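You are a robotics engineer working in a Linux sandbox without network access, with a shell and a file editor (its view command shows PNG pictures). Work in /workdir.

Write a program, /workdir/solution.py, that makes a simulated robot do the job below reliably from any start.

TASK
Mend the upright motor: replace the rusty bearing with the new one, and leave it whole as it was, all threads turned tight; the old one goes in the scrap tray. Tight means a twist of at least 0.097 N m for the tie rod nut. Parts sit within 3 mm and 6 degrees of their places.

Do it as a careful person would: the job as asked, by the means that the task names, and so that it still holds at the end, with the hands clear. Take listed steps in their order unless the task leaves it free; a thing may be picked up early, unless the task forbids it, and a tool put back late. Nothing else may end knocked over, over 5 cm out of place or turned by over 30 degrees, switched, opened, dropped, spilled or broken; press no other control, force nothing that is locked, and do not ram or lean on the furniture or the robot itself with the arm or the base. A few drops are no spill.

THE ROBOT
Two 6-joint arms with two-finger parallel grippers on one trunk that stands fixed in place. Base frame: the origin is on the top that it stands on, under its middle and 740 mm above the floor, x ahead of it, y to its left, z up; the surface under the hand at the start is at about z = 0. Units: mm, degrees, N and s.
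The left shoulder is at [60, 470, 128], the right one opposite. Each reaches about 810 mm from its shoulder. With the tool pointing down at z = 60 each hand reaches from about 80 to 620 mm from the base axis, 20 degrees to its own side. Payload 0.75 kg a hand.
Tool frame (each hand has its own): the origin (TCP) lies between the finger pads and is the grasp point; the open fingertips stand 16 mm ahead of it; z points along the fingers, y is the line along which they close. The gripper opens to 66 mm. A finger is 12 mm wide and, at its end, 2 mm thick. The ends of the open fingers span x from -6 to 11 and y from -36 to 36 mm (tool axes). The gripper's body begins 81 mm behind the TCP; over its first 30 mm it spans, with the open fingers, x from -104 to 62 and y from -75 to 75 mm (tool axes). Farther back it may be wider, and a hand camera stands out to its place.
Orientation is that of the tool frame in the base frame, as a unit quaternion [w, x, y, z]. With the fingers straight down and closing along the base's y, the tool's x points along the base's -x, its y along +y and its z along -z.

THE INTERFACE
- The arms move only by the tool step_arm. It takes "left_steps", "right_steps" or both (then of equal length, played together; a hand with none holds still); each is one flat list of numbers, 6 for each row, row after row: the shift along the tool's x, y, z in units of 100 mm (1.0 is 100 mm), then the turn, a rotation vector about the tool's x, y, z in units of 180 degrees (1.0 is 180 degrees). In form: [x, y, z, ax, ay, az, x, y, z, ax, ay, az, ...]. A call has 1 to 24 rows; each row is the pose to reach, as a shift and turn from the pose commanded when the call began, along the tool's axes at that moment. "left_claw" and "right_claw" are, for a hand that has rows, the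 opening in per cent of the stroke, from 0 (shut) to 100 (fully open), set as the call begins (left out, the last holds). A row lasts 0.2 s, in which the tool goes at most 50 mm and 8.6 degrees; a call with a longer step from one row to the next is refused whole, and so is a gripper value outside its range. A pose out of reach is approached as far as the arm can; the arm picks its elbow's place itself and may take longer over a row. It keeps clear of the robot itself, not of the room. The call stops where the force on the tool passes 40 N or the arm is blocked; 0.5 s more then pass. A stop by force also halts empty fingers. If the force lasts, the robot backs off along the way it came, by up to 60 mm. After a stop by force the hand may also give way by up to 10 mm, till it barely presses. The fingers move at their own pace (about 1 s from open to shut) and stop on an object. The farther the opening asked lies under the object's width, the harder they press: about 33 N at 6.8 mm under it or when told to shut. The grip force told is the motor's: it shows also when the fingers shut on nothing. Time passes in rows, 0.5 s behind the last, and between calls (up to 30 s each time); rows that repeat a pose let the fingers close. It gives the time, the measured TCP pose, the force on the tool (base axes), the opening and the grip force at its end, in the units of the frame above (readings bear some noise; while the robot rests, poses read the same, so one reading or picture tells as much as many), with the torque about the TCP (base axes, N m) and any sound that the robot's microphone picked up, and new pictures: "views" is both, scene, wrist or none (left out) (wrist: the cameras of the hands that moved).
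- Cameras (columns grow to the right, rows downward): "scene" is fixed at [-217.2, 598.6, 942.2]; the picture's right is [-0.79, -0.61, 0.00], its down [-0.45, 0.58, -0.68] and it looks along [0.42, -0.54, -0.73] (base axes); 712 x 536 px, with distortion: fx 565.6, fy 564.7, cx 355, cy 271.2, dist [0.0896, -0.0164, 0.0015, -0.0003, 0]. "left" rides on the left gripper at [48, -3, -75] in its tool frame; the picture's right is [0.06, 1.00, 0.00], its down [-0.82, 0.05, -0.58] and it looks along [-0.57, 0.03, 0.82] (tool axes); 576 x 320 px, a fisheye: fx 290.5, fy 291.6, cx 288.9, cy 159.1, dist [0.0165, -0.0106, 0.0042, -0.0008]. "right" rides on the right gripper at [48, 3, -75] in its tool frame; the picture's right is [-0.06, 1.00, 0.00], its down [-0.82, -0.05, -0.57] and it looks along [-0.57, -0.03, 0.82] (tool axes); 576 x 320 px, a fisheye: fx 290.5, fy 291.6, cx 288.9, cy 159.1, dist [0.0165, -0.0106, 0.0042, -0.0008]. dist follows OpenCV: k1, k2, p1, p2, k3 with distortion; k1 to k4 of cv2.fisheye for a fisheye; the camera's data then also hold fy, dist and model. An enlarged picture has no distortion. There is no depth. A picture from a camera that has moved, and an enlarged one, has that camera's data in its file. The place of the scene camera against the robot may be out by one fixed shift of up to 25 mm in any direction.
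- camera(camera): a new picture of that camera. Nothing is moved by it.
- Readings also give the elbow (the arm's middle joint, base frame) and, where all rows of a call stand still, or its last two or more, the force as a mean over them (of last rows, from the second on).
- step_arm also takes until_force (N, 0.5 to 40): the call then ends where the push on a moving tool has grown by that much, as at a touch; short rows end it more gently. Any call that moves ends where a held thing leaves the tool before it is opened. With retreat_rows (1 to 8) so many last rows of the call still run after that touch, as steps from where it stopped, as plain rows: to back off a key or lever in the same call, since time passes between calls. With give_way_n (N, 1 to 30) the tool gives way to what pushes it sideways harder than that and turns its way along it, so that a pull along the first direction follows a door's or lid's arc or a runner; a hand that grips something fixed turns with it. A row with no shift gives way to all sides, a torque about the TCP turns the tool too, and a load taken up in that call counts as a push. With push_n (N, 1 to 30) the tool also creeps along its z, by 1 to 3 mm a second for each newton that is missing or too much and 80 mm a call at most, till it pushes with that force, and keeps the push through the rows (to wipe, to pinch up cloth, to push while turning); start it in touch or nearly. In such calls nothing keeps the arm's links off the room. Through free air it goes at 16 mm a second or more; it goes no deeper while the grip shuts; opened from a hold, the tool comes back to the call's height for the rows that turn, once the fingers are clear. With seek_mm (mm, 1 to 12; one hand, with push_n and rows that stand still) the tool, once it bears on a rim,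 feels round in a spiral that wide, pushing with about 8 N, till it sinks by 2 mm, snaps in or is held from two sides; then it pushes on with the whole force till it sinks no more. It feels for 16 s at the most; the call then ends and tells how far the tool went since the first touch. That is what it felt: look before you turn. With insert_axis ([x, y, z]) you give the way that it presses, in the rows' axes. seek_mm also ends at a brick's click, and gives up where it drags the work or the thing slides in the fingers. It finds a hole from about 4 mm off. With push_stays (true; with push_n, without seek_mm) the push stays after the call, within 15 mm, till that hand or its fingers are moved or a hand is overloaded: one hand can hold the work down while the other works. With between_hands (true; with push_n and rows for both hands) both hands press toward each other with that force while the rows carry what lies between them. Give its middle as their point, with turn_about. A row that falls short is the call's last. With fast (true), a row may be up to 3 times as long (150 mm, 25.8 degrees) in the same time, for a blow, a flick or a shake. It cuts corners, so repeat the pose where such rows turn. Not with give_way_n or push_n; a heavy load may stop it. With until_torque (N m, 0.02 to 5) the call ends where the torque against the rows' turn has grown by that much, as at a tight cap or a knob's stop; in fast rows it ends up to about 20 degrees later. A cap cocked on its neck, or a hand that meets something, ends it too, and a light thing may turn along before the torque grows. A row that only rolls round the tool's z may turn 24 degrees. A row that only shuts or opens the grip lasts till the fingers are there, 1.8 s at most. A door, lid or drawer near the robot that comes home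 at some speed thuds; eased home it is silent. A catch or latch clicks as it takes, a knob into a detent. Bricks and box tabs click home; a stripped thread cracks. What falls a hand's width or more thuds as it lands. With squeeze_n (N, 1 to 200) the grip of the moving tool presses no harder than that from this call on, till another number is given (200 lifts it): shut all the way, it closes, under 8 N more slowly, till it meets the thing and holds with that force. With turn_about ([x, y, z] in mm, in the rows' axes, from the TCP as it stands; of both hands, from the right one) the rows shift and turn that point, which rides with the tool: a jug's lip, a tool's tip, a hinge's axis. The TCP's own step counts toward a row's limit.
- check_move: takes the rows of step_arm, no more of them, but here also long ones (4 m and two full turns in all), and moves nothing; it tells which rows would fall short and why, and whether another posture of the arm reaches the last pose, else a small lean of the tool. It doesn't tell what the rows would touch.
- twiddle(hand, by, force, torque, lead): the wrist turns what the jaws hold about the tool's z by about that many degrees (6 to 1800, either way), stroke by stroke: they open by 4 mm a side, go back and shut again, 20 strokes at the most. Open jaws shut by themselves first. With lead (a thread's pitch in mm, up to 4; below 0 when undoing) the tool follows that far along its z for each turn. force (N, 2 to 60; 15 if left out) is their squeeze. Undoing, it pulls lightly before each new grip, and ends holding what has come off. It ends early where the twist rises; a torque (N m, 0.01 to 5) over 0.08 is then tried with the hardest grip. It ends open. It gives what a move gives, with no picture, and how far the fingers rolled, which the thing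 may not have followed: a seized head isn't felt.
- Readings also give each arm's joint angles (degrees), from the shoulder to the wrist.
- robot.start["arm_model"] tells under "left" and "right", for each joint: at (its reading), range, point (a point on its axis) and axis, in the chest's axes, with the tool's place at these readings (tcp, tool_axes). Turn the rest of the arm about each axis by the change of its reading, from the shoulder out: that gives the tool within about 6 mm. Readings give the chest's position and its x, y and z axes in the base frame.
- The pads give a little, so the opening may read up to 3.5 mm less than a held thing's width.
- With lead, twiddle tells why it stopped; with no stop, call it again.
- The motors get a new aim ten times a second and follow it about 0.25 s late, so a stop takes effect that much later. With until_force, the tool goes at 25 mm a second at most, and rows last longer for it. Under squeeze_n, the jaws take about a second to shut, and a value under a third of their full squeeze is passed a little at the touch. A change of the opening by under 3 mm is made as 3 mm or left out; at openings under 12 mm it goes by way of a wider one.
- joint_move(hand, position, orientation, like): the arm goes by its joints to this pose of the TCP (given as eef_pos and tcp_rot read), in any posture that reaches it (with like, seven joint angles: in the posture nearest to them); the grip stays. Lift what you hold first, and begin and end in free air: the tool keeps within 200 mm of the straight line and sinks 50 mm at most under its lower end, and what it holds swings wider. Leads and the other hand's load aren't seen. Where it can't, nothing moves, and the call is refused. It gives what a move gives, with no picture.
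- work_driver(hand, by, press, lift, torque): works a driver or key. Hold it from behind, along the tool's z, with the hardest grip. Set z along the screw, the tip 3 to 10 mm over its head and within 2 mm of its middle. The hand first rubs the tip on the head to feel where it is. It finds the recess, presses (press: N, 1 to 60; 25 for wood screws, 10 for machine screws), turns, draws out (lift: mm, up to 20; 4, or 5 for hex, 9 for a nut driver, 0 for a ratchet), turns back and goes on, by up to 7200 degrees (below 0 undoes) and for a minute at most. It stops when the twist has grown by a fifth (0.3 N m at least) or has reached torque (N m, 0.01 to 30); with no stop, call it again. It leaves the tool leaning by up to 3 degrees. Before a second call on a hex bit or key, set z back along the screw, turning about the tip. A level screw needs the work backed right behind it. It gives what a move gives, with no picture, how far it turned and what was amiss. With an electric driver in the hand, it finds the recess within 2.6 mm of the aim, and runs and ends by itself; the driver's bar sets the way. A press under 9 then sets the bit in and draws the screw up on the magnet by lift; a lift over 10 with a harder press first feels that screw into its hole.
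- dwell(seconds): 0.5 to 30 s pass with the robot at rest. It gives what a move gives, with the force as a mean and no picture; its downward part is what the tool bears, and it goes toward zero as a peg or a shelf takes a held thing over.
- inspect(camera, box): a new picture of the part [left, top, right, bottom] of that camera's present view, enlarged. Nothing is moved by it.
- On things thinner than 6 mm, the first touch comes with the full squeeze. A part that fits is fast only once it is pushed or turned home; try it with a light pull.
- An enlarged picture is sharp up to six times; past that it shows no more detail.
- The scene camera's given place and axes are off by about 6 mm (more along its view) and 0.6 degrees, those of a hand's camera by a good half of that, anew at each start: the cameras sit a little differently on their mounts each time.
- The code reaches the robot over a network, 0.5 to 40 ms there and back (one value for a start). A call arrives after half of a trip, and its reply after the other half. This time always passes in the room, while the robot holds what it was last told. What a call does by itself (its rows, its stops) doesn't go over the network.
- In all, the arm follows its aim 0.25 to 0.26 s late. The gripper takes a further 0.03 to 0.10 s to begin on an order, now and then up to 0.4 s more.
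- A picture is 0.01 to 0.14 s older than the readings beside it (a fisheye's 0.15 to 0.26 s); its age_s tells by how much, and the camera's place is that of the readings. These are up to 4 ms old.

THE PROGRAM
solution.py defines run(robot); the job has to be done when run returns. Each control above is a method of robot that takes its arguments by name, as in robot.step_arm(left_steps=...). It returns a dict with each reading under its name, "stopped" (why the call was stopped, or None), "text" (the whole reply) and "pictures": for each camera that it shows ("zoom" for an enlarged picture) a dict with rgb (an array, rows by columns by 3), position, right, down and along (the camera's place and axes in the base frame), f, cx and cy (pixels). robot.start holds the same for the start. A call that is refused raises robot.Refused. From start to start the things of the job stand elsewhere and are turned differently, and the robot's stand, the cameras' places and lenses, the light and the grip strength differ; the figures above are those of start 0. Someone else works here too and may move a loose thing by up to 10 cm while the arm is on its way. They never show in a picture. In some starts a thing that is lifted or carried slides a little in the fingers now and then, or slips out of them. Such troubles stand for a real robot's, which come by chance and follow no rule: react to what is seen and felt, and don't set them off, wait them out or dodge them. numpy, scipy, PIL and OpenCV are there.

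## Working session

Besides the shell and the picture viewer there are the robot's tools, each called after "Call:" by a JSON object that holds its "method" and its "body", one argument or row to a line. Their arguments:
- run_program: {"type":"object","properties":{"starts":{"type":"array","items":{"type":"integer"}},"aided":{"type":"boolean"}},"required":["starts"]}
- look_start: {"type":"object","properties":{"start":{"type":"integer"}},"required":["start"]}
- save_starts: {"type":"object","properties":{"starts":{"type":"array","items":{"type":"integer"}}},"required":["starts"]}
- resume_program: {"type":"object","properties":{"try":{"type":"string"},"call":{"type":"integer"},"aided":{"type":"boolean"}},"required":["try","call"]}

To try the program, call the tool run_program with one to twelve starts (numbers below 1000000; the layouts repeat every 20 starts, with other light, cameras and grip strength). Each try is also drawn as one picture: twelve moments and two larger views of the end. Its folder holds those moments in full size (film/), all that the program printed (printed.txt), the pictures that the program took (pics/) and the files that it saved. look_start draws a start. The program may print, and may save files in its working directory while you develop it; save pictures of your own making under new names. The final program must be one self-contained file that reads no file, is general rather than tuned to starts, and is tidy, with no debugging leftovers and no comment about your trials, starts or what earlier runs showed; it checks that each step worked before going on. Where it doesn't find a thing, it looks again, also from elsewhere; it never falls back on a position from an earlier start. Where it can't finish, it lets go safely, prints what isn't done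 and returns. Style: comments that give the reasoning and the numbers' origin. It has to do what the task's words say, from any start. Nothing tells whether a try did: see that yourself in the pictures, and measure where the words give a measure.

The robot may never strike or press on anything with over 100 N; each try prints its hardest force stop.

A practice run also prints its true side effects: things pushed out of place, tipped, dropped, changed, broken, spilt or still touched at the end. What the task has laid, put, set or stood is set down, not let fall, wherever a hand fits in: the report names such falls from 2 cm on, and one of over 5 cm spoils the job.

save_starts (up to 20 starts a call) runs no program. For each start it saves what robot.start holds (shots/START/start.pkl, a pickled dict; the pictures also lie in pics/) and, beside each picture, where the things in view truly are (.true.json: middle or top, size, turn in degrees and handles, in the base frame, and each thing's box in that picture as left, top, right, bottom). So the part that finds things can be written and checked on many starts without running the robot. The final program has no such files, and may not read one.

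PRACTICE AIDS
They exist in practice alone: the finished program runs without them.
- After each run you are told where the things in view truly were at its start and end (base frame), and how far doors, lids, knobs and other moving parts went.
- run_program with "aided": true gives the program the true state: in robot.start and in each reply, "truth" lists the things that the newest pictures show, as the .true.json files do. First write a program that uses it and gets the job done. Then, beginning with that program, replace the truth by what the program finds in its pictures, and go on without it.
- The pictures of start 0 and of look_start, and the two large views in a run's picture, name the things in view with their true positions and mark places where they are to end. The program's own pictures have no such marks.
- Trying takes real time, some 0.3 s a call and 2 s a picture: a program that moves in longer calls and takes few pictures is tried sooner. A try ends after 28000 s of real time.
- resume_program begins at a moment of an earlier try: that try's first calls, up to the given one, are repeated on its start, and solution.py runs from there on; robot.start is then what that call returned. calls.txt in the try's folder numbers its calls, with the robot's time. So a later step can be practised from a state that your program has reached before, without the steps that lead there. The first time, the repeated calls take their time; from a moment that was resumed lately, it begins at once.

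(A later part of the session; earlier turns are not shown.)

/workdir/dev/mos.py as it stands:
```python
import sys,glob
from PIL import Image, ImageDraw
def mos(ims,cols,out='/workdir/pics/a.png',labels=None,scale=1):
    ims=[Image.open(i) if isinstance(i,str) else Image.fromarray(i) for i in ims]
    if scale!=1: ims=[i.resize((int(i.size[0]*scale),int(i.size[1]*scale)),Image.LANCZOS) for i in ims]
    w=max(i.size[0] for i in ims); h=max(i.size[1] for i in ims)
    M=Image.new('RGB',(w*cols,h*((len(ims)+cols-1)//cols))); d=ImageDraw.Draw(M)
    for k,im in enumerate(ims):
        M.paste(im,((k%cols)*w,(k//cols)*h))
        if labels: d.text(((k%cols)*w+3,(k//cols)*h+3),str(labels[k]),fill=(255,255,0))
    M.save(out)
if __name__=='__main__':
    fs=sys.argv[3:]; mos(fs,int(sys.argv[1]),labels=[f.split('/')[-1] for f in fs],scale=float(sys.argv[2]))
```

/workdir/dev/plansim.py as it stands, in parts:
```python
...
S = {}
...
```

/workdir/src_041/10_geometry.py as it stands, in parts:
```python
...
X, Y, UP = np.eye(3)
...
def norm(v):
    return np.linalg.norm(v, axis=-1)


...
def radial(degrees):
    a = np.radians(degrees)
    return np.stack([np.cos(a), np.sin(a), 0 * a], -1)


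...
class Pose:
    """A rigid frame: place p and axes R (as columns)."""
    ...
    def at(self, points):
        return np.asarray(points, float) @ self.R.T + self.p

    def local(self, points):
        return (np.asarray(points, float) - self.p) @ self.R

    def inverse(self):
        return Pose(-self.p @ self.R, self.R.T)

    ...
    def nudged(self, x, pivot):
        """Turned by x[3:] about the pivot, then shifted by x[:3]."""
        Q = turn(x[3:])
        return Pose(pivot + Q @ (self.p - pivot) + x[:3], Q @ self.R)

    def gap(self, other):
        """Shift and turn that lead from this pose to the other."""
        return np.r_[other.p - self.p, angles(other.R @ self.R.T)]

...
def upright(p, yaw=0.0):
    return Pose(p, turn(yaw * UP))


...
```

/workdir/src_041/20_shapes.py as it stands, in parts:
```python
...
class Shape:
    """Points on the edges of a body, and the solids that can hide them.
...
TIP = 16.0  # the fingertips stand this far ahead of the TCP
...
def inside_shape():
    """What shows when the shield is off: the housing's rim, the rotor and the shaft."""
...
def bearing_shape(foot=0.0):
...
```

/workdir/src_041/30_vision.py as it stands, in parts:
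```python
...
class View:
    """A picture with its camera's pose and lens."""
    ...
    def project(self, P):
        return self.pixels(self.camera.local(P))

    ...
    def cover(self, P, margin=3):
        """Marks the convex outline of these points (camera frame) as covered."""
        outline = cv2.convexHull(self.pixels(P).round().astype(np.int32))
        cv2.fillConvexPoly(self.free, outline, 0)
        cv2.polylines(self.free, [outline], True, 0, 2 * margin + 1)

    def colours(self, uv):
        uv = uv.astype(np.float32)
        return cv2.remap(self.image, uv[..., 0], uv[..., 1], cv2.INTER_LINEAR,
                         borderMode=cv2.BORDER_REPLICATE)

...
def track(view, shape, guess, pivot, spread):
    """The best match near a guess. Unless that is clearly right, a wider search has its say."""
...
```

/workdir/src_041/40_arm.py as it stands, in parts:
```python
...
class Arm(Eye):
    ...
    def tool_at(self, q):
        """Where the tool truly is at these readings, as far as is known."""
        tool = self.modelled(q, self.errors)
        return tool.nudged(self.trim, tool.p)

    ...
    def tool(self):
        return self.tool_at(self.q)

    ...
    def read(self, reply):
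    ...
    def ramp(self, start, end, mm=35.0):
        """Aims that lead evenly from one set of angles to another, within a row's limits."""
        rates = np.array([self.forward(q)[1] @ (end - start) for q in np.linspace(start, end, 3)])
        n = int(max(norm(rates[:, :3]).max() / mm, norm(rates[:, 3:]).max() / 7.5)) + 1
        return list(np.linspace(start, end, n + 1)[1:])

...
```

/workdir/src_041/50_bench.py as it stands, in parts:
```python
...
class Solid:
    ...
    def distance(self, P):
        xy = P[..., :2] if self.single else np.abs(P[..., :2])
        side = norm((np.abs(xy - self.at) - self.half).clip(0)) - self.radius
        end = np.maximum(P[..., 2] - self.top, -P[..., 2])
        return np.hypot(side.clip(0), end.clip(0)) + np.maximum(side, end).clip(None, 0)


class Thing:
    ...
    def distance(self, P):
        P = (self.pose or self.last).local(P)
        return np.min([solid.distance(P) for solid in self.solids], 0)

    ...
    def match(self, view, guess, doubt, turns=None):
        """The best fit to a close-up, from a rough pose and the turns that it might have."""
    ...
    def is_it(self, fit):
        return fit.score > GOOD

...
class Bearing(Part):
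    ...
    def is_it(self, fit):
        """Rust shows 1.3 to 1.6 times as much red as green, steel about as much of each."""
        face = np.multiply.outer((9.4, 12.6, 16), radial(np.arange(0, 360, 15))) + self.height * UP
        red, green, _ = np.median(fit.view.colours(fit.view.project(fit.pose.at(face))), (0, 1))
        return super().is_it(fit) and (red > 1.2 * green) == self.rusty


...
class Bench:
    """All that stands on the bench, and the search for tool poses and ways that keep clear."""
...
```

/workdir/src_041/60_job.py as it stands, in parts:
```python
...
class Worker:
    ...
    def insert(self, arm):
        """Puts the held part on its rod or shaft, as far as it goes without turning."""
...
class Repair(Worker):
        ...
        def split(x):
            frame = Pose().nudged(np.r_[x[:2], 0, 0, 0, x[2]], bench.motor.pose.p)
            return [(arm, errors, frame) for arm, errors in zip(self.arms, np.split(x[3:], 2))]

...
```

```bash
cd /workdir; cat src/20_shapes* | sed -n 1,200p; cat dev/trace.py | head -120
```

```text
# ---------------------------------------------------------------- shapes

class Shape:
    """Points on the edges of a body, and the solids that can hide them.

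    Each edge row holds a point, its tangent and the normals of the two faces that meet there.
    """

    def __init__(self, *parts):
        self.rows, self.sides, self.cylinders, self.boxes = (
            sum((getattr(part, name) for part in parts), [])
            for name in ("rows", "sides", "cylinders", "boxes"))

    def add(self, *fields):
        self.rows.append(np.stack(np.broadcast_arrays(*fields), 1).astype(float))

    def line(self, a, b, face1, face2, n):
        a, b = np.array(a, float), np.array(b, float)
        self.add(a + (b - a) * ((np.arange(n) + 0.5) / n)[:, None], unit(b - a), face1, face2)

    def lathe(self, profile, n, at=(0, 0), foot=0.0, arc=(0, 360)):
        """Circles at the corners of an (r, z) profile that runs up outside, then inward."""
        profile = np.array(profile, float) + (0, foot)
        run = unit(np.diff(profile, axis=0))
        e = radial(arc[0] + (np.arange(n) + 0.5) * (arc[1] - arc[0]) / n)
        for i in range(1, len(profile) - 1):
            faces = [dz * e - dr * UP for dr, dz in run[i - 1:i + 1]]
            self.add(flat(at, profile[i, 1]) + profile[i, 0] * e, np.cross(UP, e), *faces)

    def seen_from(self, eye):
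        """Points and tangents of the edges that an eye at this place can see."""
        rows = list(self.rows)
        for x, y, r, z0, z1, n in self.sides:  # outlines of round sides depend on the eye
            d = eye[:2] - (x, y)
            half = np.degrees(np.arccos(min(1, r / norm(d))))
            for e in radial(heading(d) + np.array([-half, half])):
                P = flat((x, y)) + r * e + np.linspace(z0, z1, n)[:, None] * UP
                rows.append(np.stack(np.broadcast_arrays(P, UP, eye - P, eye - P), 1))
        rows = np.concatenate(rows)
        to_eye = unit(eye - rows[:, 0])
        rows = rows[np.einsum("nfk,nk->nf", rows[:, 2:], to_eye).max(1) > 0.05]
        rows = rows[~self.hides(rows[:, 0], eye)]
        return rows[:, 0], rows[:, 1]

    def hides(self, P, eye):
        """Whether the way from each point to the eye cuts through over 0.8 mm of a solid."""
        D = unit(eye - P)
        hidden = np.zeros(len(P), bool)

        def slab(o, d, low, high):
            d = np.where(np.abs(d) < 1e-9, 1e-9, d)
            return np.sort([(low - o) / d, (high - o) / d], axis=0)

        for x, y, r, z0, z1 in self.cylinders:
            o = P[:, :2] - (x, y)
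            a, b = (D[:, :2] ** 2).sum(1) + 1e-9, (o * D[:, :2]).sum(1)
            h = np.sqrt(np.maximum(b * b - a * ((o * o).sum(1) - r * r), 0))
            t0, t1 = slab(P[:, 2], D[:, 2], z0, z1)
            hidden |= np.minimum(t1, (h - b) / a) > np.maximum(t0, (-h - b) / a).clip(0) + 0.8
        for yaw, low, high in self.boxes:
            Q = turn(yaw * UP)
            t0, t1 = slab(P @ Q, D @ Q, np.array(low), np.array(high))
            hidden |= t1.min(1) > t0.max(1).clip(0) + 0.8
        return hidden


# All dimensions (mm) are measured from enlarged pictures. A part's frame has its origin under
# its middle. The motor's has the tie rods on its y axis and the terminal box at -x.
RODS, ROD_TOP = (68.0, -68.0), 150.0
SHAFT_TOP, BEARING_SEAT = 148.0, 135.0
SHIELD_SEAT, NUT_SEAT = 125.0, 136.0
PITCH = 1.25  # the nuts are M8
THREAD_START = NUT_SEAT + 6 * PITCH  # a nut is free after six turns, and rests here
TRAY_HALF, TRAY_FLOOR, TRAY_RIM = np.array([70.0, 50.0]), 4.0, 32.0
TIP = 16.0  # the fingertips stand this far ahead of the TCP


def housing_shape():
    s = Shape()
    for e in radial(np.arange(0, 360, 90.0)):
        t = np.cross(UP, e)
        for half, z, *faces in ((82.7, 9.6, UP, e + UP), (84, 8.3, e, e + UP), (84, 0, e, e)):
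            s.line(half * e - 80 * t + z * UP, half * e + 80 * t + z * UP, *faces, 30)
        for half, z in ((73.1, 15.0), (52.1, 54.2)):  # bolts of the plate and of the flange
            at = ((e + t) * half)[:2]
            s.lathe([(4.8, z - 1), (4.8, z), (0, z)], 14, at)
            s.lathe([(6.6, z - 6), (6.6, z - 4.8), (0, z - 4.8)], 14, at)
            s.cylinders.append((*at, 4.8, z - 6, z - 0.5))
    s.lathe([(83, 40.1), (84, 40.1), (84, 47.2), (82.5, 48.7), (0, 48.7)], 140)
    s.cylinders += [(0, 0, 83.5, 40, 47.2), (0, 0, 55.7, 48, 122.3)]
    for yaw in range(5, 360, 10):  # cooling fins, left out at the rods and at the box
        if abs(yaw % 180 - 90) < 10 or abs(yaw - 180) < 20:
            continue
        e = radial(float(yaw))
        t = np.cross(UP, e)
        s.boxes.append((yaw, (50, -1.2, 58), (63.1, 1.2, 118.8)))
        for side in (-1.2 * t, 1.2 * t):
            corner = 63.1 * e + side + 118.8 * UP
            s.line(63.1 * e + side + 58 * UP, corner, e, unit(side), 7)
            s.line(57 * e + side + 121.6 * UP, corner, UP + e / 2, unit(side), 3)
    s.boxes.append((0, (-88.7, -22.7, 62), (-40, 22.7, 111.5)))  # the terminal box
    for x, y, side in ((-89.2, -23.2, -1), (-85.2, 23.2, 1)):
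        s.line((x, -22, 113), (x, 22, 113), side * X, UP, 16)
        s.line((-82, y, 112.1), (-60, y, 112.1), side * Y, UP, 10)
    for y in RODS:
        s.sides.append((0, y, 4, 54, 110, 10))
        s.lathe([(4, 147), (2.67, ROD_TOP), (0, ROD_TOP)], 12, (0, y))
        s.cylinders.append((0, y, 3.8, 50, 147))
        s.boxes.append((0, (-8.5, y - 9, 115), (8.5, y + 9, 124.7)))
    return s


def inside_shape():
    """What shows when the shield is off: the housing's rim, the rotor and the shaft."""
    s = Shape()
    s.lathe([(55.9, 120), (55.9, 124.8), (52, 124.8)], 100)
    s.lathe([(52, 125), (52, 127.4), (50.8, 129), (47, 128.8), (47, 120)], 100)
    s.lathe([(26.9, 110), (26.9, 122.6), (0, 122.6)], 70)
    s.lathe([(10.1, 123), (10.1, BEARING_SEAT), (0, BEARING_SEAT)], 24)
    s.lathe([(7.5, 140), (7.5, 146.4), (6.05, SHAFT_TOP), (0, SHAFT_TOP)], 24)
    s.cylinders += [(0, 0, 9.8, 120, 134.6), (0, 0, 7.2, 120, 146.2)]
    s.sides += [(0, y, 4, 127, 146, 8) for y in RODS]
    return s


def shield_shape(foot=0.0):
    s = Shape()
    s.lathe([(56, 0), (56, 8.8), (54, 10.9), (0, 10.9)], 140, foot=foot)
    s.lathe([(23.5, 15), (23.5, 25.8), (21.5, 28), (0, 28)], 60, foot=foot)  # the hub
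    s.cylinders += [(0, 0, r, foot, foot + z)
                    for r, z in ((55.7, 8.8), (53.7, 10.6), (23.2, 25.8), (21.2, 27.7))]
    s.sides += [(0, 0, 23.5, foot + 16, foot + 24, 4), (0, 0, 56, foot + 1, foot + 8, 3)]
    for e in radial(np.arange(0, 360, 60.0)):  # ribs
        for side in (-1.3 * np.cross(UP, e), 1.3 * np.cross(UP, e)):
            s.line(24 * e + side + (foot + 14.6) * UP, 49.7 * e + side + (foot + 11.4) * UP,
                   UP, unit(side), 10)
    for y in RODS:  # lugs
        out = np.sign(y) * 90
        s.lathe([(9.9, 0), (9.9, 10.5), (0, 10.5)], 24, (0, y), foot, (out - 110, out + 110))
        s.cylinders.append((0, y, 9.5, foot, foot + 10))
        s.boxes.append((out, (54, -7, foot), (68, 7, foot + 10.5)))
    return s


def bearing_shape(foot=0.0):
    s = Shape()
    s.lathe([(16, 0), (17.5, 0.9), (17.5, 10.1), (16, 11)], 60, foot=foot)
    s.lathe([(16, 11), (14.8, 10.9), (10.4, 10.9), (8.4, 11), (7.5, 10)], 48, foot=foot)
    s.sides.append((0, 0, 17.5, foot + 2, foot + 9, 3))
    s.cylinders.append((0, 0, 17.2, foot + 0.5, foot + 10))
    return s


def nut_shape():
    """A hexagon nut with corners on its x axis and a chamfered top."""
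    s = Shape()
    s.lathe([(7, 10), (6.35, 10.9), (4.95, 10.9), (4.2, 10.1)], 30)
    for yaw in range(0, 360, 60):
        a, face, b = radial(yaw + np.array([0.0, 30, 60]))
        s.line(7.5 * a, 7.5 * b, face, face, 8)
        s.line(7.5 * a + UP, 7.5 * a + 9 * UP, face, radial(yaw - 30.0), 6)
        for e in (a, b):  # seen from above, only the far corners of the top tell its turn
            s.line(7.5 * e + 9.3 * UP, 3 * e + 3.9 * face + 10.1 * UP, *[UP / 4 - face] * 2, 3)
    s.cylinders.append((0, 0, 6.3, 0, 10))
    return s


def tray_shape():
    s = Shape()
    for yaw in range(0, 360, 90):
        e, t = radial(yaw + np.array([0.0, 90]))
        out, half = TRAY_HALF if yaw % 180 == 0 else TRAY_HALF[::-1]
        for inset, z, *faces in ((0, 0, e, e), (0, TRAY_RIM, e, UP), (3, TRAY_RIM, UP, UP)):
            middle = (out - inset) * e + z * UP
            s.line(middle - (half - 4) * t, middle + (half - 4) * t, *faces, 30)
        s.line(out * e + half * t, out * e + half * t + TRAY_RIM * UP, e, t, 8)
    return s


def finger_shape(width):
    """Outline of the two fingertips as the hand camera sees it, in the tool's frame."""
    s = Shape()
    for side in (-1, 1):
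        def corner(x, y, z):
            return x, side * (width / 2 - 0.09 + y), z
        far, near, outer = corner(-1.58, 0, TIP), corner(8.45, 0, TIP), corner(8.45, 1.59, TIP)
        for a, b, n in ((far, near, 14), (near, outer, 2), (far, corner(-13.09, 3.22, -16), 24),
                        (outer, corner(14.62, 16.27, -16), 24)):
            s.line(a, b, -UP, -UP, n)
    return s


# ======== tracing
DEPTH = [0]; CUR = {}; NPIC = [0]; KEEP = [True]
def fmt(x):
    if isinstance(x, Pose): return '<%s y%.1f t%.1f>' % (x.p.round(1), x.yaw, x.tilt)
    if isinstance(x, (Thing, Eye)): return x.name
    if isinstance(x, Match): return 'fit(%.2f/%.0f %s d%s)' % (x.score, x.support, fmt(x.pose), x.moved.round(1))
    if isinstance(x, np.ndarray): return str(x.round(1)) if x.size < 8 else '[..]'
    if isinstance(x, (list, tuple)): return '[%s]' % ', '.join(fmt(v) for v in x) if len(x) < 4 else '[%s..%d]' % (fmt(x[0]), len(x))
    if isinstance(x, float): return '%.2f' % x
    return str(x)[:60] if not isinstance(x, (View, Shape)) else '.'
def traced(cls, name, pre=False, post=None):
    f = getattr(cls, name)
    def g(self, *a, **k):
        head = '%s(%s)' % (name, ', '.join(fmt(x) for x in a)); ind = ' ' * DEPTH[0]
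        if pre: log('%s> %s  #%d' % (ind, head, CUR['r'].n))
        DEPTH[0] += 1; n0 = CUR['r'].n; t0 = time.process_time()
        try: out = f(self, *a, **k)
        except Trouble as e: log('%s! %s: %s' % (ind, name, e)); raise
        finally: DEPTH[0] -= 1
        if not pre or out is not None or post: log('%s%s -> %s %s (%dc %.1fs)' % (ind, '< ' + name if pre else head, fmt(out), post(self, a, out) if post else '', CUR['r'].n - n0, time.process_time() - t0))
        return out
    setattr(cls, name, g)
def st(a): return 'q%s lag%s F%s w%.1f tip%s' % (a.q.round(1), (a.aim - a.q).round(2), np.round(a.robot.last.get(a.name + '_wrist_force', [0]), 0), a.width, a.tool.at(TIP * UP).round(1)) + (' foot' + fmt(a.tool @ a.held) if a.load else '')
def dump(m, tag):
    NPIC[0] += 1; name = 'v%03d_%s' % (NPIC[0] + CUR.get('base', 0), tag.replace(' ', '_'))
    if isinstance(m, Match):
        try:
            P, uv, along, J = m.linearise(); _, o, s = m.view.edges_across(uv, along, 3); m.uv, m.w = uv, (s * np.exp(-.5 * (o / .8) ** 2)).max(1)
        except Exception: pass
        draw(m, name, 1); v = m.view
    else: v = m; cv2.imwrite(name + '.jpg', v.rgb[..., ::-1])
    if KEEP[0]:
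        import copy; w = copy.copy(v); w.image = w._edge_maps = None; w.rgb = cv2.imencode('.jpg', v.rgb, [1, 95])[1]; w.free = cv2.imencode('.png', v.free)[1]
        with open(name + '.vw', 'wb') as f: _P(f).dump((w, m.pose if isinstance(m, Match) else None))
    return name[:4]
def loadvw(path):
    v, pose = _U(open(path, 'rb')).load(); v.rgb = cv2.imdecode(v.rgb, 1); v.free = cv2.imdecode(v.free, 0); v.image = cv2.GaussianBlur(v.rgb.astype(np.float32), (0, 0), .7); return v, pose
def trace_all():
    for n in ('spot', 'search', 'find', 'free_spot', 'take', 'lift', 'carry', 'release', 'set_down', 'insert', 'press', 'recover', 'put_aside', 'drag', 'grasp'): traced(Worker, n, True)
    for n in ('learn',): traced(Repair, n, True, lambda s, a, o: 'err %s motor %s' % (a[0].errors, fmt(s.bench.motor.pose)))
    traced(Repair, 'wrench'); traced(Repair, 'grip_nut', False, lambda s, a, o: st(a[0]))
    traced(Repair, 'turn_nut', False, lambda s, a, o: 'tw %.2f w %.1f q6 %.1f z %.2f' % (a[0].twist, a[0].width, a[0].q[5], a[1].pose.p[2]))
    traced(Worker, 'travel', False, lambda s, a, o: st(a[0])); traced(Worker, 'bare', False, lambda s, a, o: dump(CUR['view'], 'bare'))
    traced(Worker, 'check', False, lambda s, a, o: fmt(a[1].pose) + ' ' + fmt(CUR['best']) + ' ' + dump(CUR['best'], a[1].name))
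    def pf(s, a, o):
        m = CUR['match']; return ('' if o else 'FAILED ' + fmt(m)) + dump(m, 'fix') + ' trim%s' % a[0].trim
    traced(Worker, 'fix', False, pf)
    def ph(s, a, o): return dump(CUR['match'], 'hold') + ' %.2f held %s %s d%s ' % (CUR['match'].score, a[0].held.p, angles(a[0].held.R @ np.diag([-1, 1, -1.])).round(1), CUR['match'].moved.round(1)) + st(a[0])
    traced(Worker, 'check_hold', False, ph)
    traced(Thing, 'match_found', False, lambda s, a, o: s.name + ' ' + dump(o, s.name)); traced(Bench, 'slide')
    fm = Thing.match
    def match(self, *a): CUR['best'] = fm(self, *a); return CUR['best']
    Thing.match = match
    traced(Thing, 'candidates', False, lambda s, a, o: ' '.join(str(p[:2].round()) for p in o[:5]) + ' ' + dump(a[0], 'wide'))
    traced(Arm, 'settle', False, lambda s, a, o: 'gap%s' % s.tool.gap(a[0]))
    traced(Arm, 'lower', False, lambda s, a, o: st(s))
    traced(Arm, 'shift', False, lambda s, a, o: st(s)); traced(Arm, 'calibrate', False, lambda s, a, o: '%.2f %s' % (CUR['match'].score, s.mount.p))
    f = Match.refine
    def refine(self, *a): CUR['match'] = self; return f(self, *a)
    Match.refine = refine
    global track
    ft = track
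    def track(*a): CUR['match'] = ft(*a); return CUR['match']
    f2 = Eye.look
    def look(self, *a): CUR['view'] = f2(self, *a); return CUR['view']
    Eye.look = look
```

```bash
cd /workdir; cat > dev/t15.py <<'E'
import sys, json, cv2, numpy as np
sys.path.insert(0,'/workdir')
src=''.join(open(f).read() for f in sorted(__import__('glob').glob('/workdir/src/*')))
exec(src)
np.set_printoptions(precision=2,suppress=True)
def load(p,scale=1.0):
    d=json.load(open(p+'.json')); d['rgb']=cv2.imread(p+'.png')[...,::-1].copy(); return View(d,scale)
D='/workdir/runs/041_start67/pics/'
v=load(D+'402_right'); z=load(D+'403_zoom',8*140/1281.5)
mount=Pose((48,3,-75), Rotation.from_matrix(np.array([[-0.06,1,0],[-0.82,-0.05,-0.57],[-0.57,-0.03,0.82]]).T).as_matrix())
finger = np.array([(-1.6, 0, TIP), (8.5, 0, TIP), (8.5, 1.6, TIP), (-23, 6, -45),(20, 29, -45), (20, 75, -30), (-23, 75, -45)]) + 52 / 2 * Y
for side in (-1,1): v.cover(mount.local(finger*[1,side,1]),8)
b=Bench(); 
best=None
for yaw in (0,180):
    b.motor.pose=upright(np.array([200.,100,0]),yaw)
    sh=Shape(b.motor.housing, inside_shape(), bearing_shape(136))
    f=track(v,sh,b.motor.pose,v.camera.p,np.repeat([6,2.5],3)); print(yaw,f.score,f.support,f.moved)
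    if best is None or f.score>best[0].score: best=f,b.motor.pose
f,mp=best; cam=mp@f.pose.inverse()@v.camera; print(cam.p)
rng=np.random.default_rng(1)
for k in range(12):
    c=cam.nudged(rng.normal(size=6)*np.repeat([1.5,.5],3),cam.p); v.camera=c
    zb=136+rng.normal()*1.5
    sh=Shape(b.motor.housing, inside_shape(), bearing_shape(zb))
    f=track(v,sh,mp,c.p,np.repeat([2,.7],3)); c2=mp@f.pose.inverse()@c
    z.camera=c2
    g=b.new.match(z,Pose((200,100,zb)),(0.3,0.3,3,.7,.7))
    face = np.multiply.outer((9.4, 12.6, 16), radial(np.arange(0, 360, 15))) + 11 * UP
    print('%.2f'%f.score,cam.gap(c2),'zb %.1f'%zb,'%.2f'%g.score,g.pose.p,'%.1f'%g.pose.tilt,b.new.is_it(g),np.median(z.colours(z.project(g.pose.at(face))),(0,1)))
E
python3 dev/t15.py
```

```text
0 0.6021447390657497 551.5645809842267 [-2.39 -0.9  -0.87 -0.13 -1.67  3.29]
180 0.5638582820695666 515.9303280936534 [-2.48 -0.87 -0.9  -0.14 -1.69  3.3 ]
[202.16 104.06 284.7 ]
0.60 [ 0.06  0.06 -0.01 -0.02  0.02 -0.01] zb 135.2 0.63 [199.18  97.85 132.61] 0.3 True [172.88 166.69 165.29]
0.60 [ 0.04  0.   -0.02 -0.    0.01 -0.01] zb 135.8 0.16 [199.41  99.6  142.82] 0.3 False [99.15 98.69 94.71]
0.60 [-0.01  0.01  0.   -0.   -0.01 -0.  ] zb 136.0 0.63 [199.16  97.83 132.62] 0.3 True [172.85 166.66 165.26]
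0.60 [-0.01  0.1  -0.02 -0.04 -0.01 -0.  ] zb 135.4 0.16 [200.14  99.4  143.02] 0.2 False [118.64 114.52 114.42]
0.61 [ 0.   -0.04  0.09  0.01  0.    0.01] zb 137.0 0.17 [199.86  99.52 143.2 ] 0.0 False [110.72 106.95 104.25]
0.59 [ 0.03 -0.   -0.03  0.    0.01 -0.01] zb 135.0 0.17 [199.72  99.58 142.95] 0.1 False [108.88 106.02 104.23]
0.61 [ 0.   -0.1   0.07  0.03  0.   -0.01] zb 136.9 0.17 [199.94  99.49 143.2 ] 0.1 False [104.42 100.87  97.83]
0.59 [ 0.04  0.03  0.02 -0.01  0.01 -0.  ] zb 134.4 0.17 [199.92  99.53 143.11] 0.1 False [107.02 103.38 100.48]
0.59 [ 0.07  0.02 -0.01 -0.01  0.02 -0.  ] zb 134.5 0.17 [199.97  99.51 143.11] 0.1 False [104.9  100.92  98.18]
0.60 [-0.   -0.03  0.02  0.01 -0.   -0.01] zb 136.4 0.17 [200.48  99.01 143.2 ] 0.5 False [112.44 109.75 110.86]
0.60 [ 0.03 -0.01 -0.04  0.    0.01 -0.  ] zb 135.5 0.17 [199.98  99.49 143.08] 0.1 False [111.23 107.1  104.35]
0.59 [ 0.   -0.01  0.03  0.01  0.   -0.01] zb 134.2 0.16 [200.29  99.26 142.85] 0.3 False [107.5  102.4   97.86]
```

```bash
cd /workdir; cat runs/041_start67/pics/402_right.json; echo; cat runs/041_start67/pics/403_zoom.json; echo; awk '$1>=345 && $1<=375' runs/041_start67/calls.txt | tr '\n' ';'
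python3 - <<'E'
import json,glob,numpy as np
n=0;big=[]
for d in sorted(glob.glob('/workdir/runs/041_start*')):
    fs=sorted(glob.glob(d+'/pics/*.json')); idx={int(f.split('/')[-1][:3]):f for f in fs}
    for k,f in idx.items():
        if k and k+1 in idx and 'scene' not in f:
            a,b=json.load(open(f)),json.load(open(idx[k+1]))
            dd=np.linalg.norm(np.array(a['position'])-b['position']); da=np.degrees(np.linalg.norm(np.array(a['along'])-b['along']))
            if dd<50:
                n+=1
                if dd>0.25 or da>0.1: big.append((d[-2:],k,round(dd,1),round(da,2)))
print(n,big)
E
```

```text
{"position": [199.7, 103.3, 283.9], "right": [0.9697, 0.2442, 0.0054], "down": [0.2317, -0.9263, 0.2969], "along": [0.0775, -0.2867, -0.9549], "f": 290.5, "cx": 288.9, "cy": 159.1, "fy": 291.6, "dist": [0.0165, -0.0106, 0.0042, -0.0008], "model": "fisheye", "age_s": 0.183}
{"position": [200.2, 103.3, 285.5], "right": [0.97, 0.2429, 0.0101], "down": [0.2296, -0.9291, 0.2898], "along": [0.0798, -0.2788, -0.957], "f": 1281.5, "cx": 287.2, "cy": 664.0, "age_s": 0.199}
345 526.7 s inspect;346 527.9 s step_arm;347 528.8 s step_arm;348 529.7 s step_arm;349 530.7 s step_arm;350 531.6 s step_arm;351 532.6 s step_arm;352 533.5 s step_arm;353 534.4 s step_arm;354 535.4 s step_arm;355 536.3 s step_arm;356 537.3 s step_arm;357 538.2 s step_arm;358 539.7 s step_arm;359 540.8 s dwell;360 540.8 s camera;361 541.3 s inspect;362 542.5 s dwell;363 543.5 s dwell;364 544.5 s step_arm;365 546.6 s step_arm;366 549.8 s step_arm;367 553.0 s step_arm;368 554.0 s dwell;369 554.0 s camera;370 554.4 s camera;371 554.5 s inspect;372 559.4 s step_arm;373 563.6 s step_arm;374 566.8 s step_arm;375 569.7 s step_arm;491 [('60', 18, np.float64(0.3), np.float64(0.01)), ('60', 47, np.float64(0.3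), np.float64(0.02)), ('61', 16, np.float64(0.4), np.float64(0.01)), ('61', 42, np.float64(0.4), np.float64(0.02)), ('62', 17, np.float64(0.4), np.float64(0.01)), ('62', 46, np.float64(0.4), np.float64(0.01)), ('63', 19, np.float64(0.3), np.float64(0.01)), ('63', 48, np.float64(0.4), np.float64(0.01)), ('64', 16, np.float64(0.3), np.float64(0.03)), ('64', 42, np.float64(0.3), np.float64(0.02)), ('65', 19, np.float64(0.3), np.float64(0.02)), ('65', 48, np.float64(0.4), np.float64(0.01)), ('66', 19, np.float64(0.4), np.float64(0.01)), ('66', 47, np.float64(0.4), np.float64(0.02)), ('67', 19, np.float64(0.4), np.float64(0.01)), ('67', 48, np.float64(0.3), np.float64(0.02)), ('67', 402, np.float64(1.7), np.float64(0.49)), ('68', 19, np.float64(0.3), np.float64(0.01)), ('68', 48, np.float64(0.3), np.float64(0.02)), ('69', 19, np.float64(0.4), np.float64(0.01)), ('69', 48, np.float64(0.3), np.float64(0.02)), ('69', 675, np.float64(0.6), np.float64(0.17))]
```

```bash
cd /workdir; cat dev/plansim.py; cat dev/edit.py; cat dev/build.sh
```

```text
"""Offline test of the planning: perfect vision, ideal arms. usage: plansim.py layouts... """
exec(open('/workdir/dev/lib.py').read()); exec(open('/workdir/dev/trace.py').read())
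import json, traceback
class Fake:
    class Refused(Exception): pass
    def __init__(s, k): s.start = pickle.load(open(f'/workdir/shots/{k}/start.pkl', 'rb')); s.n = 0
NEW = {0:(27,-95),1:(52,-149),2:(82,72),3:(132,-89),4:(3,-141),5:(293,-49),6:(221,-35),7:(133,-52),8:(69,-78),9:(15,-113),10:(215,-53),11:(33,-255),12:(88,-122),13:(181,-298),14:(84,-43),15:(91,-134),16:(165,-87),17:(112,-71),18:(155,-3),19:(21,-180)}
def truth_of(k):
    T = {}
    for c in ('left', 'right', 'scene'):
        for t in json.load(open(f'/workdir/shots/{k}/pics/000_{c}.true.json'))['things']: T[t['name']] = t
    return T
S = {}
def leaf_dist(P):
    L = S['leaf']; Q = L.local(P)   # x along the board, y depth (front at -96)
    d = np.maximum.reduce([(-96 + 0.5 * Q[..., 2] - Q[..., 1]) / 1.118, np.abs(Q[..., 0]) - 210, Q[..., 2] - 265, Q[..., 1] - 96])
    return d
def note(arm, q):
    tool = arm.tool_at(q); P = tool.at(hand_points(arm.width)[0])
    if arm.load: P = np.vstack([P, (tool @ arm.held).at(arm.load.outline())])
    P = np.vstack([P, np.linspace(tool.p, tool.at(arm.WRIST), 5)])
    d = leaf_dist(P).min()
    if d < S['leafmin'][0]: S['leafmin'] = (round(d), S['step'], tool.p.round())
def play(self, aims, claw=None, **o):
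    if claw is not None: self.width = claw
    if o.get('until_force') == 38: self.snapped = True; return 'force'
    off = self.aim - self.q; self.aim = np.array(aims[-1]); self.q = self.aim - off; note(self, self.q)
    self.twist = 0.3 if S.get('tight') and S['tight']() else 0
def drive(self, path, mm=35, claw=None, **o):
    if claw is not None: self.width = claw
    for a, b in zip([self.q] + list(path), path):
        for q in self.ramp(a, b, 25): note(self, q)
    self.q = np.array(path[-1]); self.aim = self.aim_for(self.q)
Arm.play, Arm.drive = play, drive
Arm.get_in_step = Arm.calibrate = Arm.rest = Arm.relax = lambda s: None
Arm.learn_sag = lambda s, q: None
Arm.settle = lambda s, goal, *a, **k: s.line(goal)
Arm.lower = lambda s, goal, *a, **k: s.line(goal)
Worker.fix = lambda *a: None; Worker.check_hold = lambda *a: None
def check(s, arm, t):
    if s.bench.mounted(t) and not isinstance(t, Nut): t.pose = s.bench.seat(t)
    return True
Worker.check = check
def shut(s, arm, part): arm.width = part.width
_drag = Worker.drag
def drag(s, part): p = part.pose.p; t0 = time.process_time(); _drag(s, part); S['out'].append('%.0fs' % (time.process_time() - t0)); S['out'].append('DRAG%s>%s' % (p[:2].round(), part.pose.p[:2].round()))
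Worker.drag = drag
Worker.shut = shut
def bare(s, arm, place, r):
    s.watch(place, 160 + 1.5 * r, [arm]); ok = leaf_dist(place[None])[0] * 1.118 > r; g = place + r * np.concatenate([radial(np.arange(0, 360, 10.)) * k for k in (.3, .6, .8, 1)]); s.bench.clutter += list(g[leaf_dist(g) < 0]); S['out'].append('bare%s%s' % (place[:2].astype(int), '' if ok else 'NO')); return ok
Worker.bare = bare
_plan = Bench.plan
def plan(s, arms, grips, stops, opening, but=None, rise=0):
    c, way = _plan(s, arms, grips, stops, opening, but, rise)
    if but is not None and len(S['out']) < 40 and sys._getframe(1).f_code.co_name != 'slide' and sys._getframe(2).f_code.co_name != 'free_spot': S['out'].append('%s:%s' % (but.name[:3], '%s%.0f/%.1f' % (way[0].name[0], way[2][0].tilt, c) if way else '-'))
    return c, way
Bench.plan = plan
def sim(k, seed, new=None):
    rng = np.random.default_rng(seed); T = truth_of(k); job = Repair(Fake(k)); b = job.bench
    lf = T['leaflet']; L = upright(flat(lf['centre']), lf['yaw'])
    if L.R[0, 1] < 0: L = upright(L.p, lf['yaw'] + 180)
    S.update(leaf=L, leafmin=(999,), step='ready', out=[], tight=None)
    for arm in job.arms:
        if seed: arm.errors[:] = rng.normal(size=9) * [.5, .3, .3, 2.5, 1.5, 3, 4, 4, .3]
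        job.park(arm)
    b.motor.pose = upright(flat(T['ribbed end shield']['centre']) + (flat(rng.normal(size=2) * 3) if seed else 0))
    tr = T['scrap tray']; b.tray.pose = upright(flat(tr.get('centre') or tr['top']), tr['yaw']); b.new.pose = upright(flat(NEW[k] if new is None else new))
    for part in (*b.nuts, b.shield): part.pose = b.seat(part)
    job.arms.sort(key=lambda arm: norm(arm.shoulder - b.motor.pose.p))
    for arm in job.arms:
        for turns in (ANY_WAY, *np.split(ANY_WAY, 4)):
            with suppress(Trouble): job.watch(flat(b.motor.pose.p, 135), 200, [arm], turns)
    t0 = time.process_time(); bad = []
    for name, step in job.steps()[3:]:
        S['step'] = name
        if 'screw' in name: nut = step.args[0]; S['tight'] = lambda: nut.pose is not None and nut.pose.p[2] <= NUT_SEAT and job.arm.width < 14
        try: step()
        except Trouble as e: bad.append(f'{name}: {e}'); job.arm.load = None; break
    return '%2d %s leaf%s cpu%.0f | %s' % (k, 'FAIL ' + str(bad) if bad else 'ok', S['leafmin'], time.process_time() - t0, ' '.join(S['out']))
if __name__ == '__main__':
    seed = int(sys.argv[1])
    for k in map(int, sys.argv[2:]): print(sim(k, seed), flush=True)
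def sub(path, old, new, count=1):
    path='/workdir/src/'+path; s=open(path).read()
    assert s.count(old)>=1, ('missing', path, old[:60])
    assert count!=1 or s.count(old)==1, ('ambiguous', path, old[:60])
    open(path,'w').write(s.replace(old,new))
def between(path, a, b, new):
    path='/workdir/src/'+path; s=open(path).read()
    assert s.count(a)==1, ('start', a, s.count(a)); i=s.index(a); j=s.index(b,i+1) if b else len(s)
    open(path,'w').write(s[:i]+new+s[j:])
A,B,J='40_arm.py','50_bench.py','60_job.py'
#!/bin/bash
# usage: build.sh [extra files]: concatenates the sources into solution.py
cd /workdir; cat $(ls src/[0-9]*.py) "$@" > solution.py; python3 -m py_compile solution.py
```

```bash
cd /workdir; python3 - <<'E'
s=open('dev/plansim.py').read()
s=s.replace('''def note(arm, q):
''','''def dense(opening, cache={}):
    opening = round(opening)
    if opening not in cache:
        pts = []
        for z in np.arange(-70, -15, 4.):
            x0, x1, y0, y1 = (np.interp(-z, (-16, 16, 40, 54, 70), e) for e in ((-2, -13, -22, -28, -20), (9, 15, 20, 28, 20), (0, 3, 5, 6, 6), (2, 16, 25, 27, 27)))
            pts += [(x, s * (opening / 2 + y), z) for x in np.linspace(x0, x1, 9) for y in np.linspace(y0, y1, 4) for s in (-1, 1)]
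        pts += [(x, y, z) for x in range(-18, 19, 6) for y in range(-76, 77, 4) for z in (-72, -86, -101)]
        back = np.array(((-38, -85), (-63, -110), (-82, -103), (-101, -94), (-115, -122), (-94, -131)))
        pts += [(x, y, z) for y in range(-21, 22, 6) for a, b in zip(back, back[1:]) for x, z in np.linspace(a, b, 8)]
        pts += [(x, y, z) for y in (-11, -4, 4, 11) for x, z in ((52, -72), (57, -78), (62, -84), (57, -90), (52, -95))]
        cache[opening] = np.array(pts, float)
    return cache[opening]
def audit(arm, q):
    b = S.get('bench'); tool = arm.tool_at(q)
    if b is None or b.motor.pose is None: return
    H = dense(arm.width); P = tool.at(H)
    for name, d in [('top', P[:, 2]), ('fixed', np.min([solid.distance(pose.local(P)) for pose, solid in b.FIXED], 0))] + [(t.name, t.distance(P)) for t in b.things if t.pose]:
        i = d.argmin()
        if d[i] < S['bodymin'][0]: S['bodymin'] = (round(d[i], 1), name, S['step'][:22], H[i].round(), tool.p.round())
def note(arm, q):
    audit(arm, q)
''')
s=s.replace("for q in self.ramp(a, b, 25): note(self, q)","for q in self.ramp(a, b, 8 if AUDIT else 25): note(self, q)")
s=s.replace("S = {}\n","S = {}; AUDIT = True\n")
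s=s.replace("S.update(leaf=L,","S.update(bench=b, bodymin=(99,), leaf=L,")
s=s.replace("""'%2d %s leaf%s cpu%.0f | %s' % (k, 'FAIL ' + str(bad) if bad else 'ok', S['leafmin'],""","""'%2d %s body%s leaf%s cpu%.0f | %s' % (k, 'FAIL ' + str(bad) if bad else 'ok', ' '.join(map(str, S['bodymin'])), S['leafmin'][0],""")
open('dev/plansim.py','w').write(s)
E
cat dev/lib.py; (for s in 0 1 2; do python3 dev/plansim.py $s 4 9 0 | cut -c1-330; done > /tmp/a.txt &  for s in 3 4 5; do python3 dev/plansim.py $s 4 9 0 | cut -c1-330; done > /tmp/b.txt; wait); cat /tmp/a.txt /tmp/b.txt
```

```text
import glob as _g, sys
sys.path.insert(0,'/workdir/dev')
for _f in sorted(_g.glob('/workdir/src/[0-9]*.py'))+['/workdir/dev/harness.py']: exec(compile(open(_f).read(),_f,'exec'))
from mos import mos
def over(m,k=1.5):
    v=m.view; im=cv2.resize(v.rgb,None,fx=k,fy=k,interpolation=cv2.INTER_CUBIC)
    for p,w in zip(getattr(m,'uv',[]),getattr(m,'w',[])): cv2.circle(im,tuple(int(x) for x in ((p+.5)*k-.5)*16),14,(0,255,0) if w>.1 else (255,0,0),-1,16,4)
    return im
def hough(views,rs,zs,at=(0,0),n=120,hide=None):
    H=np.zeros((len(zs),len(rs))); e=radial(np.arange(n)*360/n)
    for v in views:
        gx,gy=(cv2.Sobel(v.image,cv2.CV_32F,*k,scale=.25) for k in((1,0),(0,1)))
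        for i,z in enumerate(zs):
            P=flat(at,z)+rs[:,None,None]*e; u=v.project(P).astype(np.float32); t=unit(v.project(P+.05*np.cross(UP,e))-u)
            g=norm(cv2.remap(gx,u[...,0],u[...,1],1)*-t[...,1:]+cv2.remap(gy,u[...,0],u[...,1],1)*t[...,:1]); ok=v.shows(u)
            H[i]+=(g/(g+25)*ok).sum(1)/np.maximum(ok.sum(1),n/3)
    return H/len(views)
def peaks(H,rs,zs,k=14):
    from scipy.ndimage import maximum_filter
    I=np.argwhere((H==maximum_filter(H,(15,7)))); I=sorted(I,key=lambda i:-H[tuple(i)])[:k]
    return sorted([(round(float(rs[j]),2),round(float(zs[i]),2),round(float(H[i,j]),2)) for i,j in I])
 4 ok body8.1 scrap tray put the new bearing on [ 26.  52. -50.] [ 136. -120.   17.] leaf67 cpu30 | end:l8/0.2 end:r16/0.6 bare[130 260] fir:l1/0.8 bare[230 360] sec:r7/23.1 bare[ 170 -100] end:l8/0.2 end:r16/0.6 bare[130 260] end:l8/0.2 rus:r16/1.0 new:- new:- new:r44/5.1 bare[ 130 -120] new:r44/9.0 new:r16/0.6 new:l8/0.2 end:l
 9 ok body2.6 scrap tray put the new bearing on [ 20. -22. -38.] [173. -25.  17.] leaf32 cpu29 | end:l0/0.1 end:r16/1.4 bare[190 300]NO bare[  90 -260] fir:l0/0.3 bare[170 260] sec:l0/0.0 bare[210 320] end:l0/0.1 end:r16/1.4 bare[  90 -260] end:r16/1.4 rus:r16/0.8 new:- new:- new:r40/5.9 bare[170 -20] new:r40/7.8 new:r16/0.9 new
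 0 ok body5.7 scrap tray put the rusty bearing  [ 15.  43. -18.] [ 213. -158.   22.] leaf188 cpu26 | end:l0/0.1 end:r16/1.4 bare[190 300] fir:l0/0.0 bare[210 -40] sec:l0/0.0 bare[250 -60] end:l0/0.1 end:r16/1.4 bare[190 300] end:l0/0.1 rus:r16/1.1 new:- new:- new:r40/5.7 bare[  90 -240] new:r40/6.2 new:r16/0.7 new:l0/0.0 end:l0/
 4 ok body8.1 scrap tray put the rusty bearing  [-15.  44. -22.] [ 194. -248.   20.] leaf32 cpu29 | end:l8/0.2 end:r16/0.6 bare[130 260] fir:l1/0.8 bare[210 180] sec:r8/29.4 bare[ 150 -100] end:l8/0.2 end:r16/0.6 bare[110 240] end:l8/0.2 rus:r16/1.0 new:- new:- new:r44/5.5 bare[ 210 -140] new:r44/9.8 new:r16/0.7 new:l8/0.2 end:l
 9 ok body8.2 scrap tray put the rusty bearing  [-15.  44. -22.] [ 220. -126.   20.] leaf18 cpu22 | end:l0/0.1 end:r16/1.4 bare[150 280] fir:l0/0.0 bare[230 360] sec:l0/0.0 bare[250 320] end:l0/0.1 end:r16/1.4 bare[150 280] end:l0/0.1 rus:r16/1.1 new:- new:- new:r40/6.0 bare[  90 -240] new:r40/6.4 new:r16/0.7 new:l0/0.0 end:l0/0
 0 ok body5.6 scrap tray put the rusty bearing  [ 15.  43. -18.] [ 213. -157.   22.] leaf188 cpu24 | end:l0/0.1 end:r16/1.4 bare[150 280] fir:l0/0.0 bare[210 -40] sec:l0/0.0 bare[230 360] end:l0/0.1 end:r16/1.4 bare[150 280] end:l0/0.1 rus:r16/1.2 new:- new:- new:r40/5.7 bare[  90 -240] new:r40/6.3 new:r16/0.7 new:l0/0.0 end:l0/
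 4 ok body8.0 scrap tray put the new bearing on [ 26.  52. -50.] [ 136. -120.   17.] leaf35 cpu29 | end:l8/0.2 end:r16/0.6 bare[130 260] fir:l0/0.4 bare[230 180] sec:r7/23.1 bare[ 210 -100] end:l8/0.2 end:r16/0.6 bare[130 260] end:l8/0.2 rus:r16/1.0 new:- new:- new:r44/5.2 bare[ 130 -120] new:r44/9.1 new:r16/0.6 new:l8/0.2 end:l
 9 ok body8.1 scrap tray put the rusty bearing  [-15.  44. -22.] [ 220. -126.   20.] leaf18 cpu22 | end:l0/0.1 end:r16/1.3 bare[150 280] fir:l0/0.0 bare[230 360] sec:l0/0.0 bare[250 320] end:l0/0.1 end:r16/1.3 bare[150 280] end:l0/0.1 rus:r16/1.1 new:- new:- new:r40/5.9 bare[  90 -240] new:r40/6.4 new:r16/0.7 new:l0/0.0 end:l0/0
 0 ok body5.6 scrap tray put the rusty bearing  [ 15.  43. -18.] [ 213. -158.   22.] leaf188 cpu22 | end:l0/0.1 end:r16/1.3 bare[150 280] fir:l0/0.0 bare[210 -40] sec:l0/0.0 bare[230 360] end:l0/0.1 end:r16/1.3 bare[150 280] end:l0/0.1 rus:r16/1.1 new:- new:- new:r40/5.7 bare[  90 -240] new:r40/6.2 new:r16/0.7 new:l0/0.0 end:l0/
 4 ok body4.1 scrap tray put the rusty bearing  [-14. -43. -18.] [ 203. -247.   20.] leaf41 cpu33 | end:l4/0.1 end:r12/0.3 bare[130 260] fir:l0/0.0 bare[ 190 -100] sec:r2/3.4 bare[ 130 -120] end:l4/0.1 end:r12/0.3 bare[130 260] end:l4/0.1 rus:r8/0.7 new:- new:- new:r40/3.0 bare[ 210 -140] new:r40/7.9 new:r8/0.3 new:l4/0.1 end:l4
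 9 ok body8.2 scrap tray put the rusty bearing  [-15.  44. -22.] [ 220. -126.   20.] leaf17 cpu25 | end:l0/0.1 end:r16/1.4 bare[150 280] fir:l0/0.0 bare[230 360] sec:l0/0.0 bare[250 320] end:l0/0.1 end:r16/1.4 bare[150 280] end:l0/0.1 rus:r16/1.1 new:- new:- new:r36/4.9 bare[  90 -220] new:r36/5.3 new:r16/0.7 new:l0/0.0 end:l0/0
 0 ok body-3.6 motor take the second nut of [ 15. -16. -18.] [217.  21.  98.] leaf200 cpu29 | end:l0/0.1 end:r16/1.4 bare[150 280] fir:l0/0.0 bare[190 -40] sec:l0/0.0 bare[230 -40] end:l0/0.1 end:r16/1.4 bare[150 280] end:l0/0.1 rus:r16/1.1 new:- new:l48/10.0 new:r40/4.1 bare[ 110 -260] new:r32/4.2 new:r16/0.7 new:l0/0.0 end:l0/
 4 ok body8.3 scrap tray put the rusty bearing  [-15.  44. -22.] [ 194. -249.   20.] leaf41 cpu28 | end:l8/0.2 end:r20/1.9 bare[130 260] fir:l1/1.5 bare[210 180] sec:l10/44.9 bare[ 210 -120] end:l8/0.2 end:r20/1.9 bare[110 240] end:l8/0.2 rus:r16/1.2 new:- new:- new:r48/8.0 bare[ 150 -100] new:r48/8.4 new:r16/0.8 new:l8/0.2 end:
 9 ok body2.2 scrap tray put the rusty bearing  [-14.  43. -18.] [ 221. -125.   20.] leaf17 cpu23 | end:l0/0.1 end:r20/1.5 bare[150 280] fir:l0/0.0 bare[230 360] sec:l0/0.0 bare[250 320] end:l0/0.1 end:r20/1.5 bare[150 280] end:l0/0.1 rus:r16/1.3 new:- new:- new:r44/6.9 bare[ 110 -260] new:r44/7.3 new:r16/0.8 new:l0/0.0 end:l0/0
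 0 ok body2.3 scrap tray put the rusty bearing  [-14. -43. -18.] [ 215. -152.   20.] leaf188 cpu24 | end:l0/0.1 end:r20/1.5 bare[150 280] fir:l0/0.0 bare[210 -40] sec:l0/0.0 bare[230 360] end:l0/0.1 end:r20/1.5 bare[150 280] end:l0/0.1 rus:r16/1.3 new:- new:- new:r44/6.7 bare[ 130 -280] new:r44/7.2 new:r16/0.8 new:l0/0.0 end:l0/
 4 ok body3.0 scrap tray put the rusty bearing  [-14.  43. -18.] [ 200. -245.   20.] leaf41 cpu28 | end:l8/0.2 end:r12/0.4 bare[130 260] fir:l1/2.1 bare[210 180] sec:r4/8.6 bare[ 190 -100] end:l8/0.2 end:r12/0.4 bare[110 240] end:l8/0.3 rus:r12/0.8 new:- new:- new:r40/3.0 bare[ 110 -120] new:r40/5.5 new:r12/0.5 new:l8/0.2 end:l8
 9 ok body8.2 scrap tray put the rusty bearing  [-15.  44. -22.] [ 220. -126.   20.] leaf17 cpu22 | end:l0/0.1 end:r20/1.5 bare[150 280] fir:l0/0.0 bare[230 360] sec:l0/0.0 bare[250 320] end:l0/0.1 end:r20/1.5 bare[150 280] end:l0/0.1 rus:r16/1.0 new:- new:- new:r36/4.9 bare[  90 -220] new:r36/5.3 new:r16/0.7 new:l0/0.0 end:l0/0
 0 ok body7.5 scrap tray take the first nut off [-14. -30. -18.] [210. -40.  17.] leaf188 cpu23 | end:l0/0.1 end:r20/1.5 bare[150 280] fir:l0/0.0 bare[210 -40] sec:l0/0.0 bare[230 360] end:l0/0.1 end:r20/1.5 bare[150 280] end:l0/0.1 rus:r16/1.1 new:- new:- new:r40/4.1 bare[ 110 -260] new:r32/4.3 new:r16/0.7 new:l0/0.0 end:l0/0.1
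```

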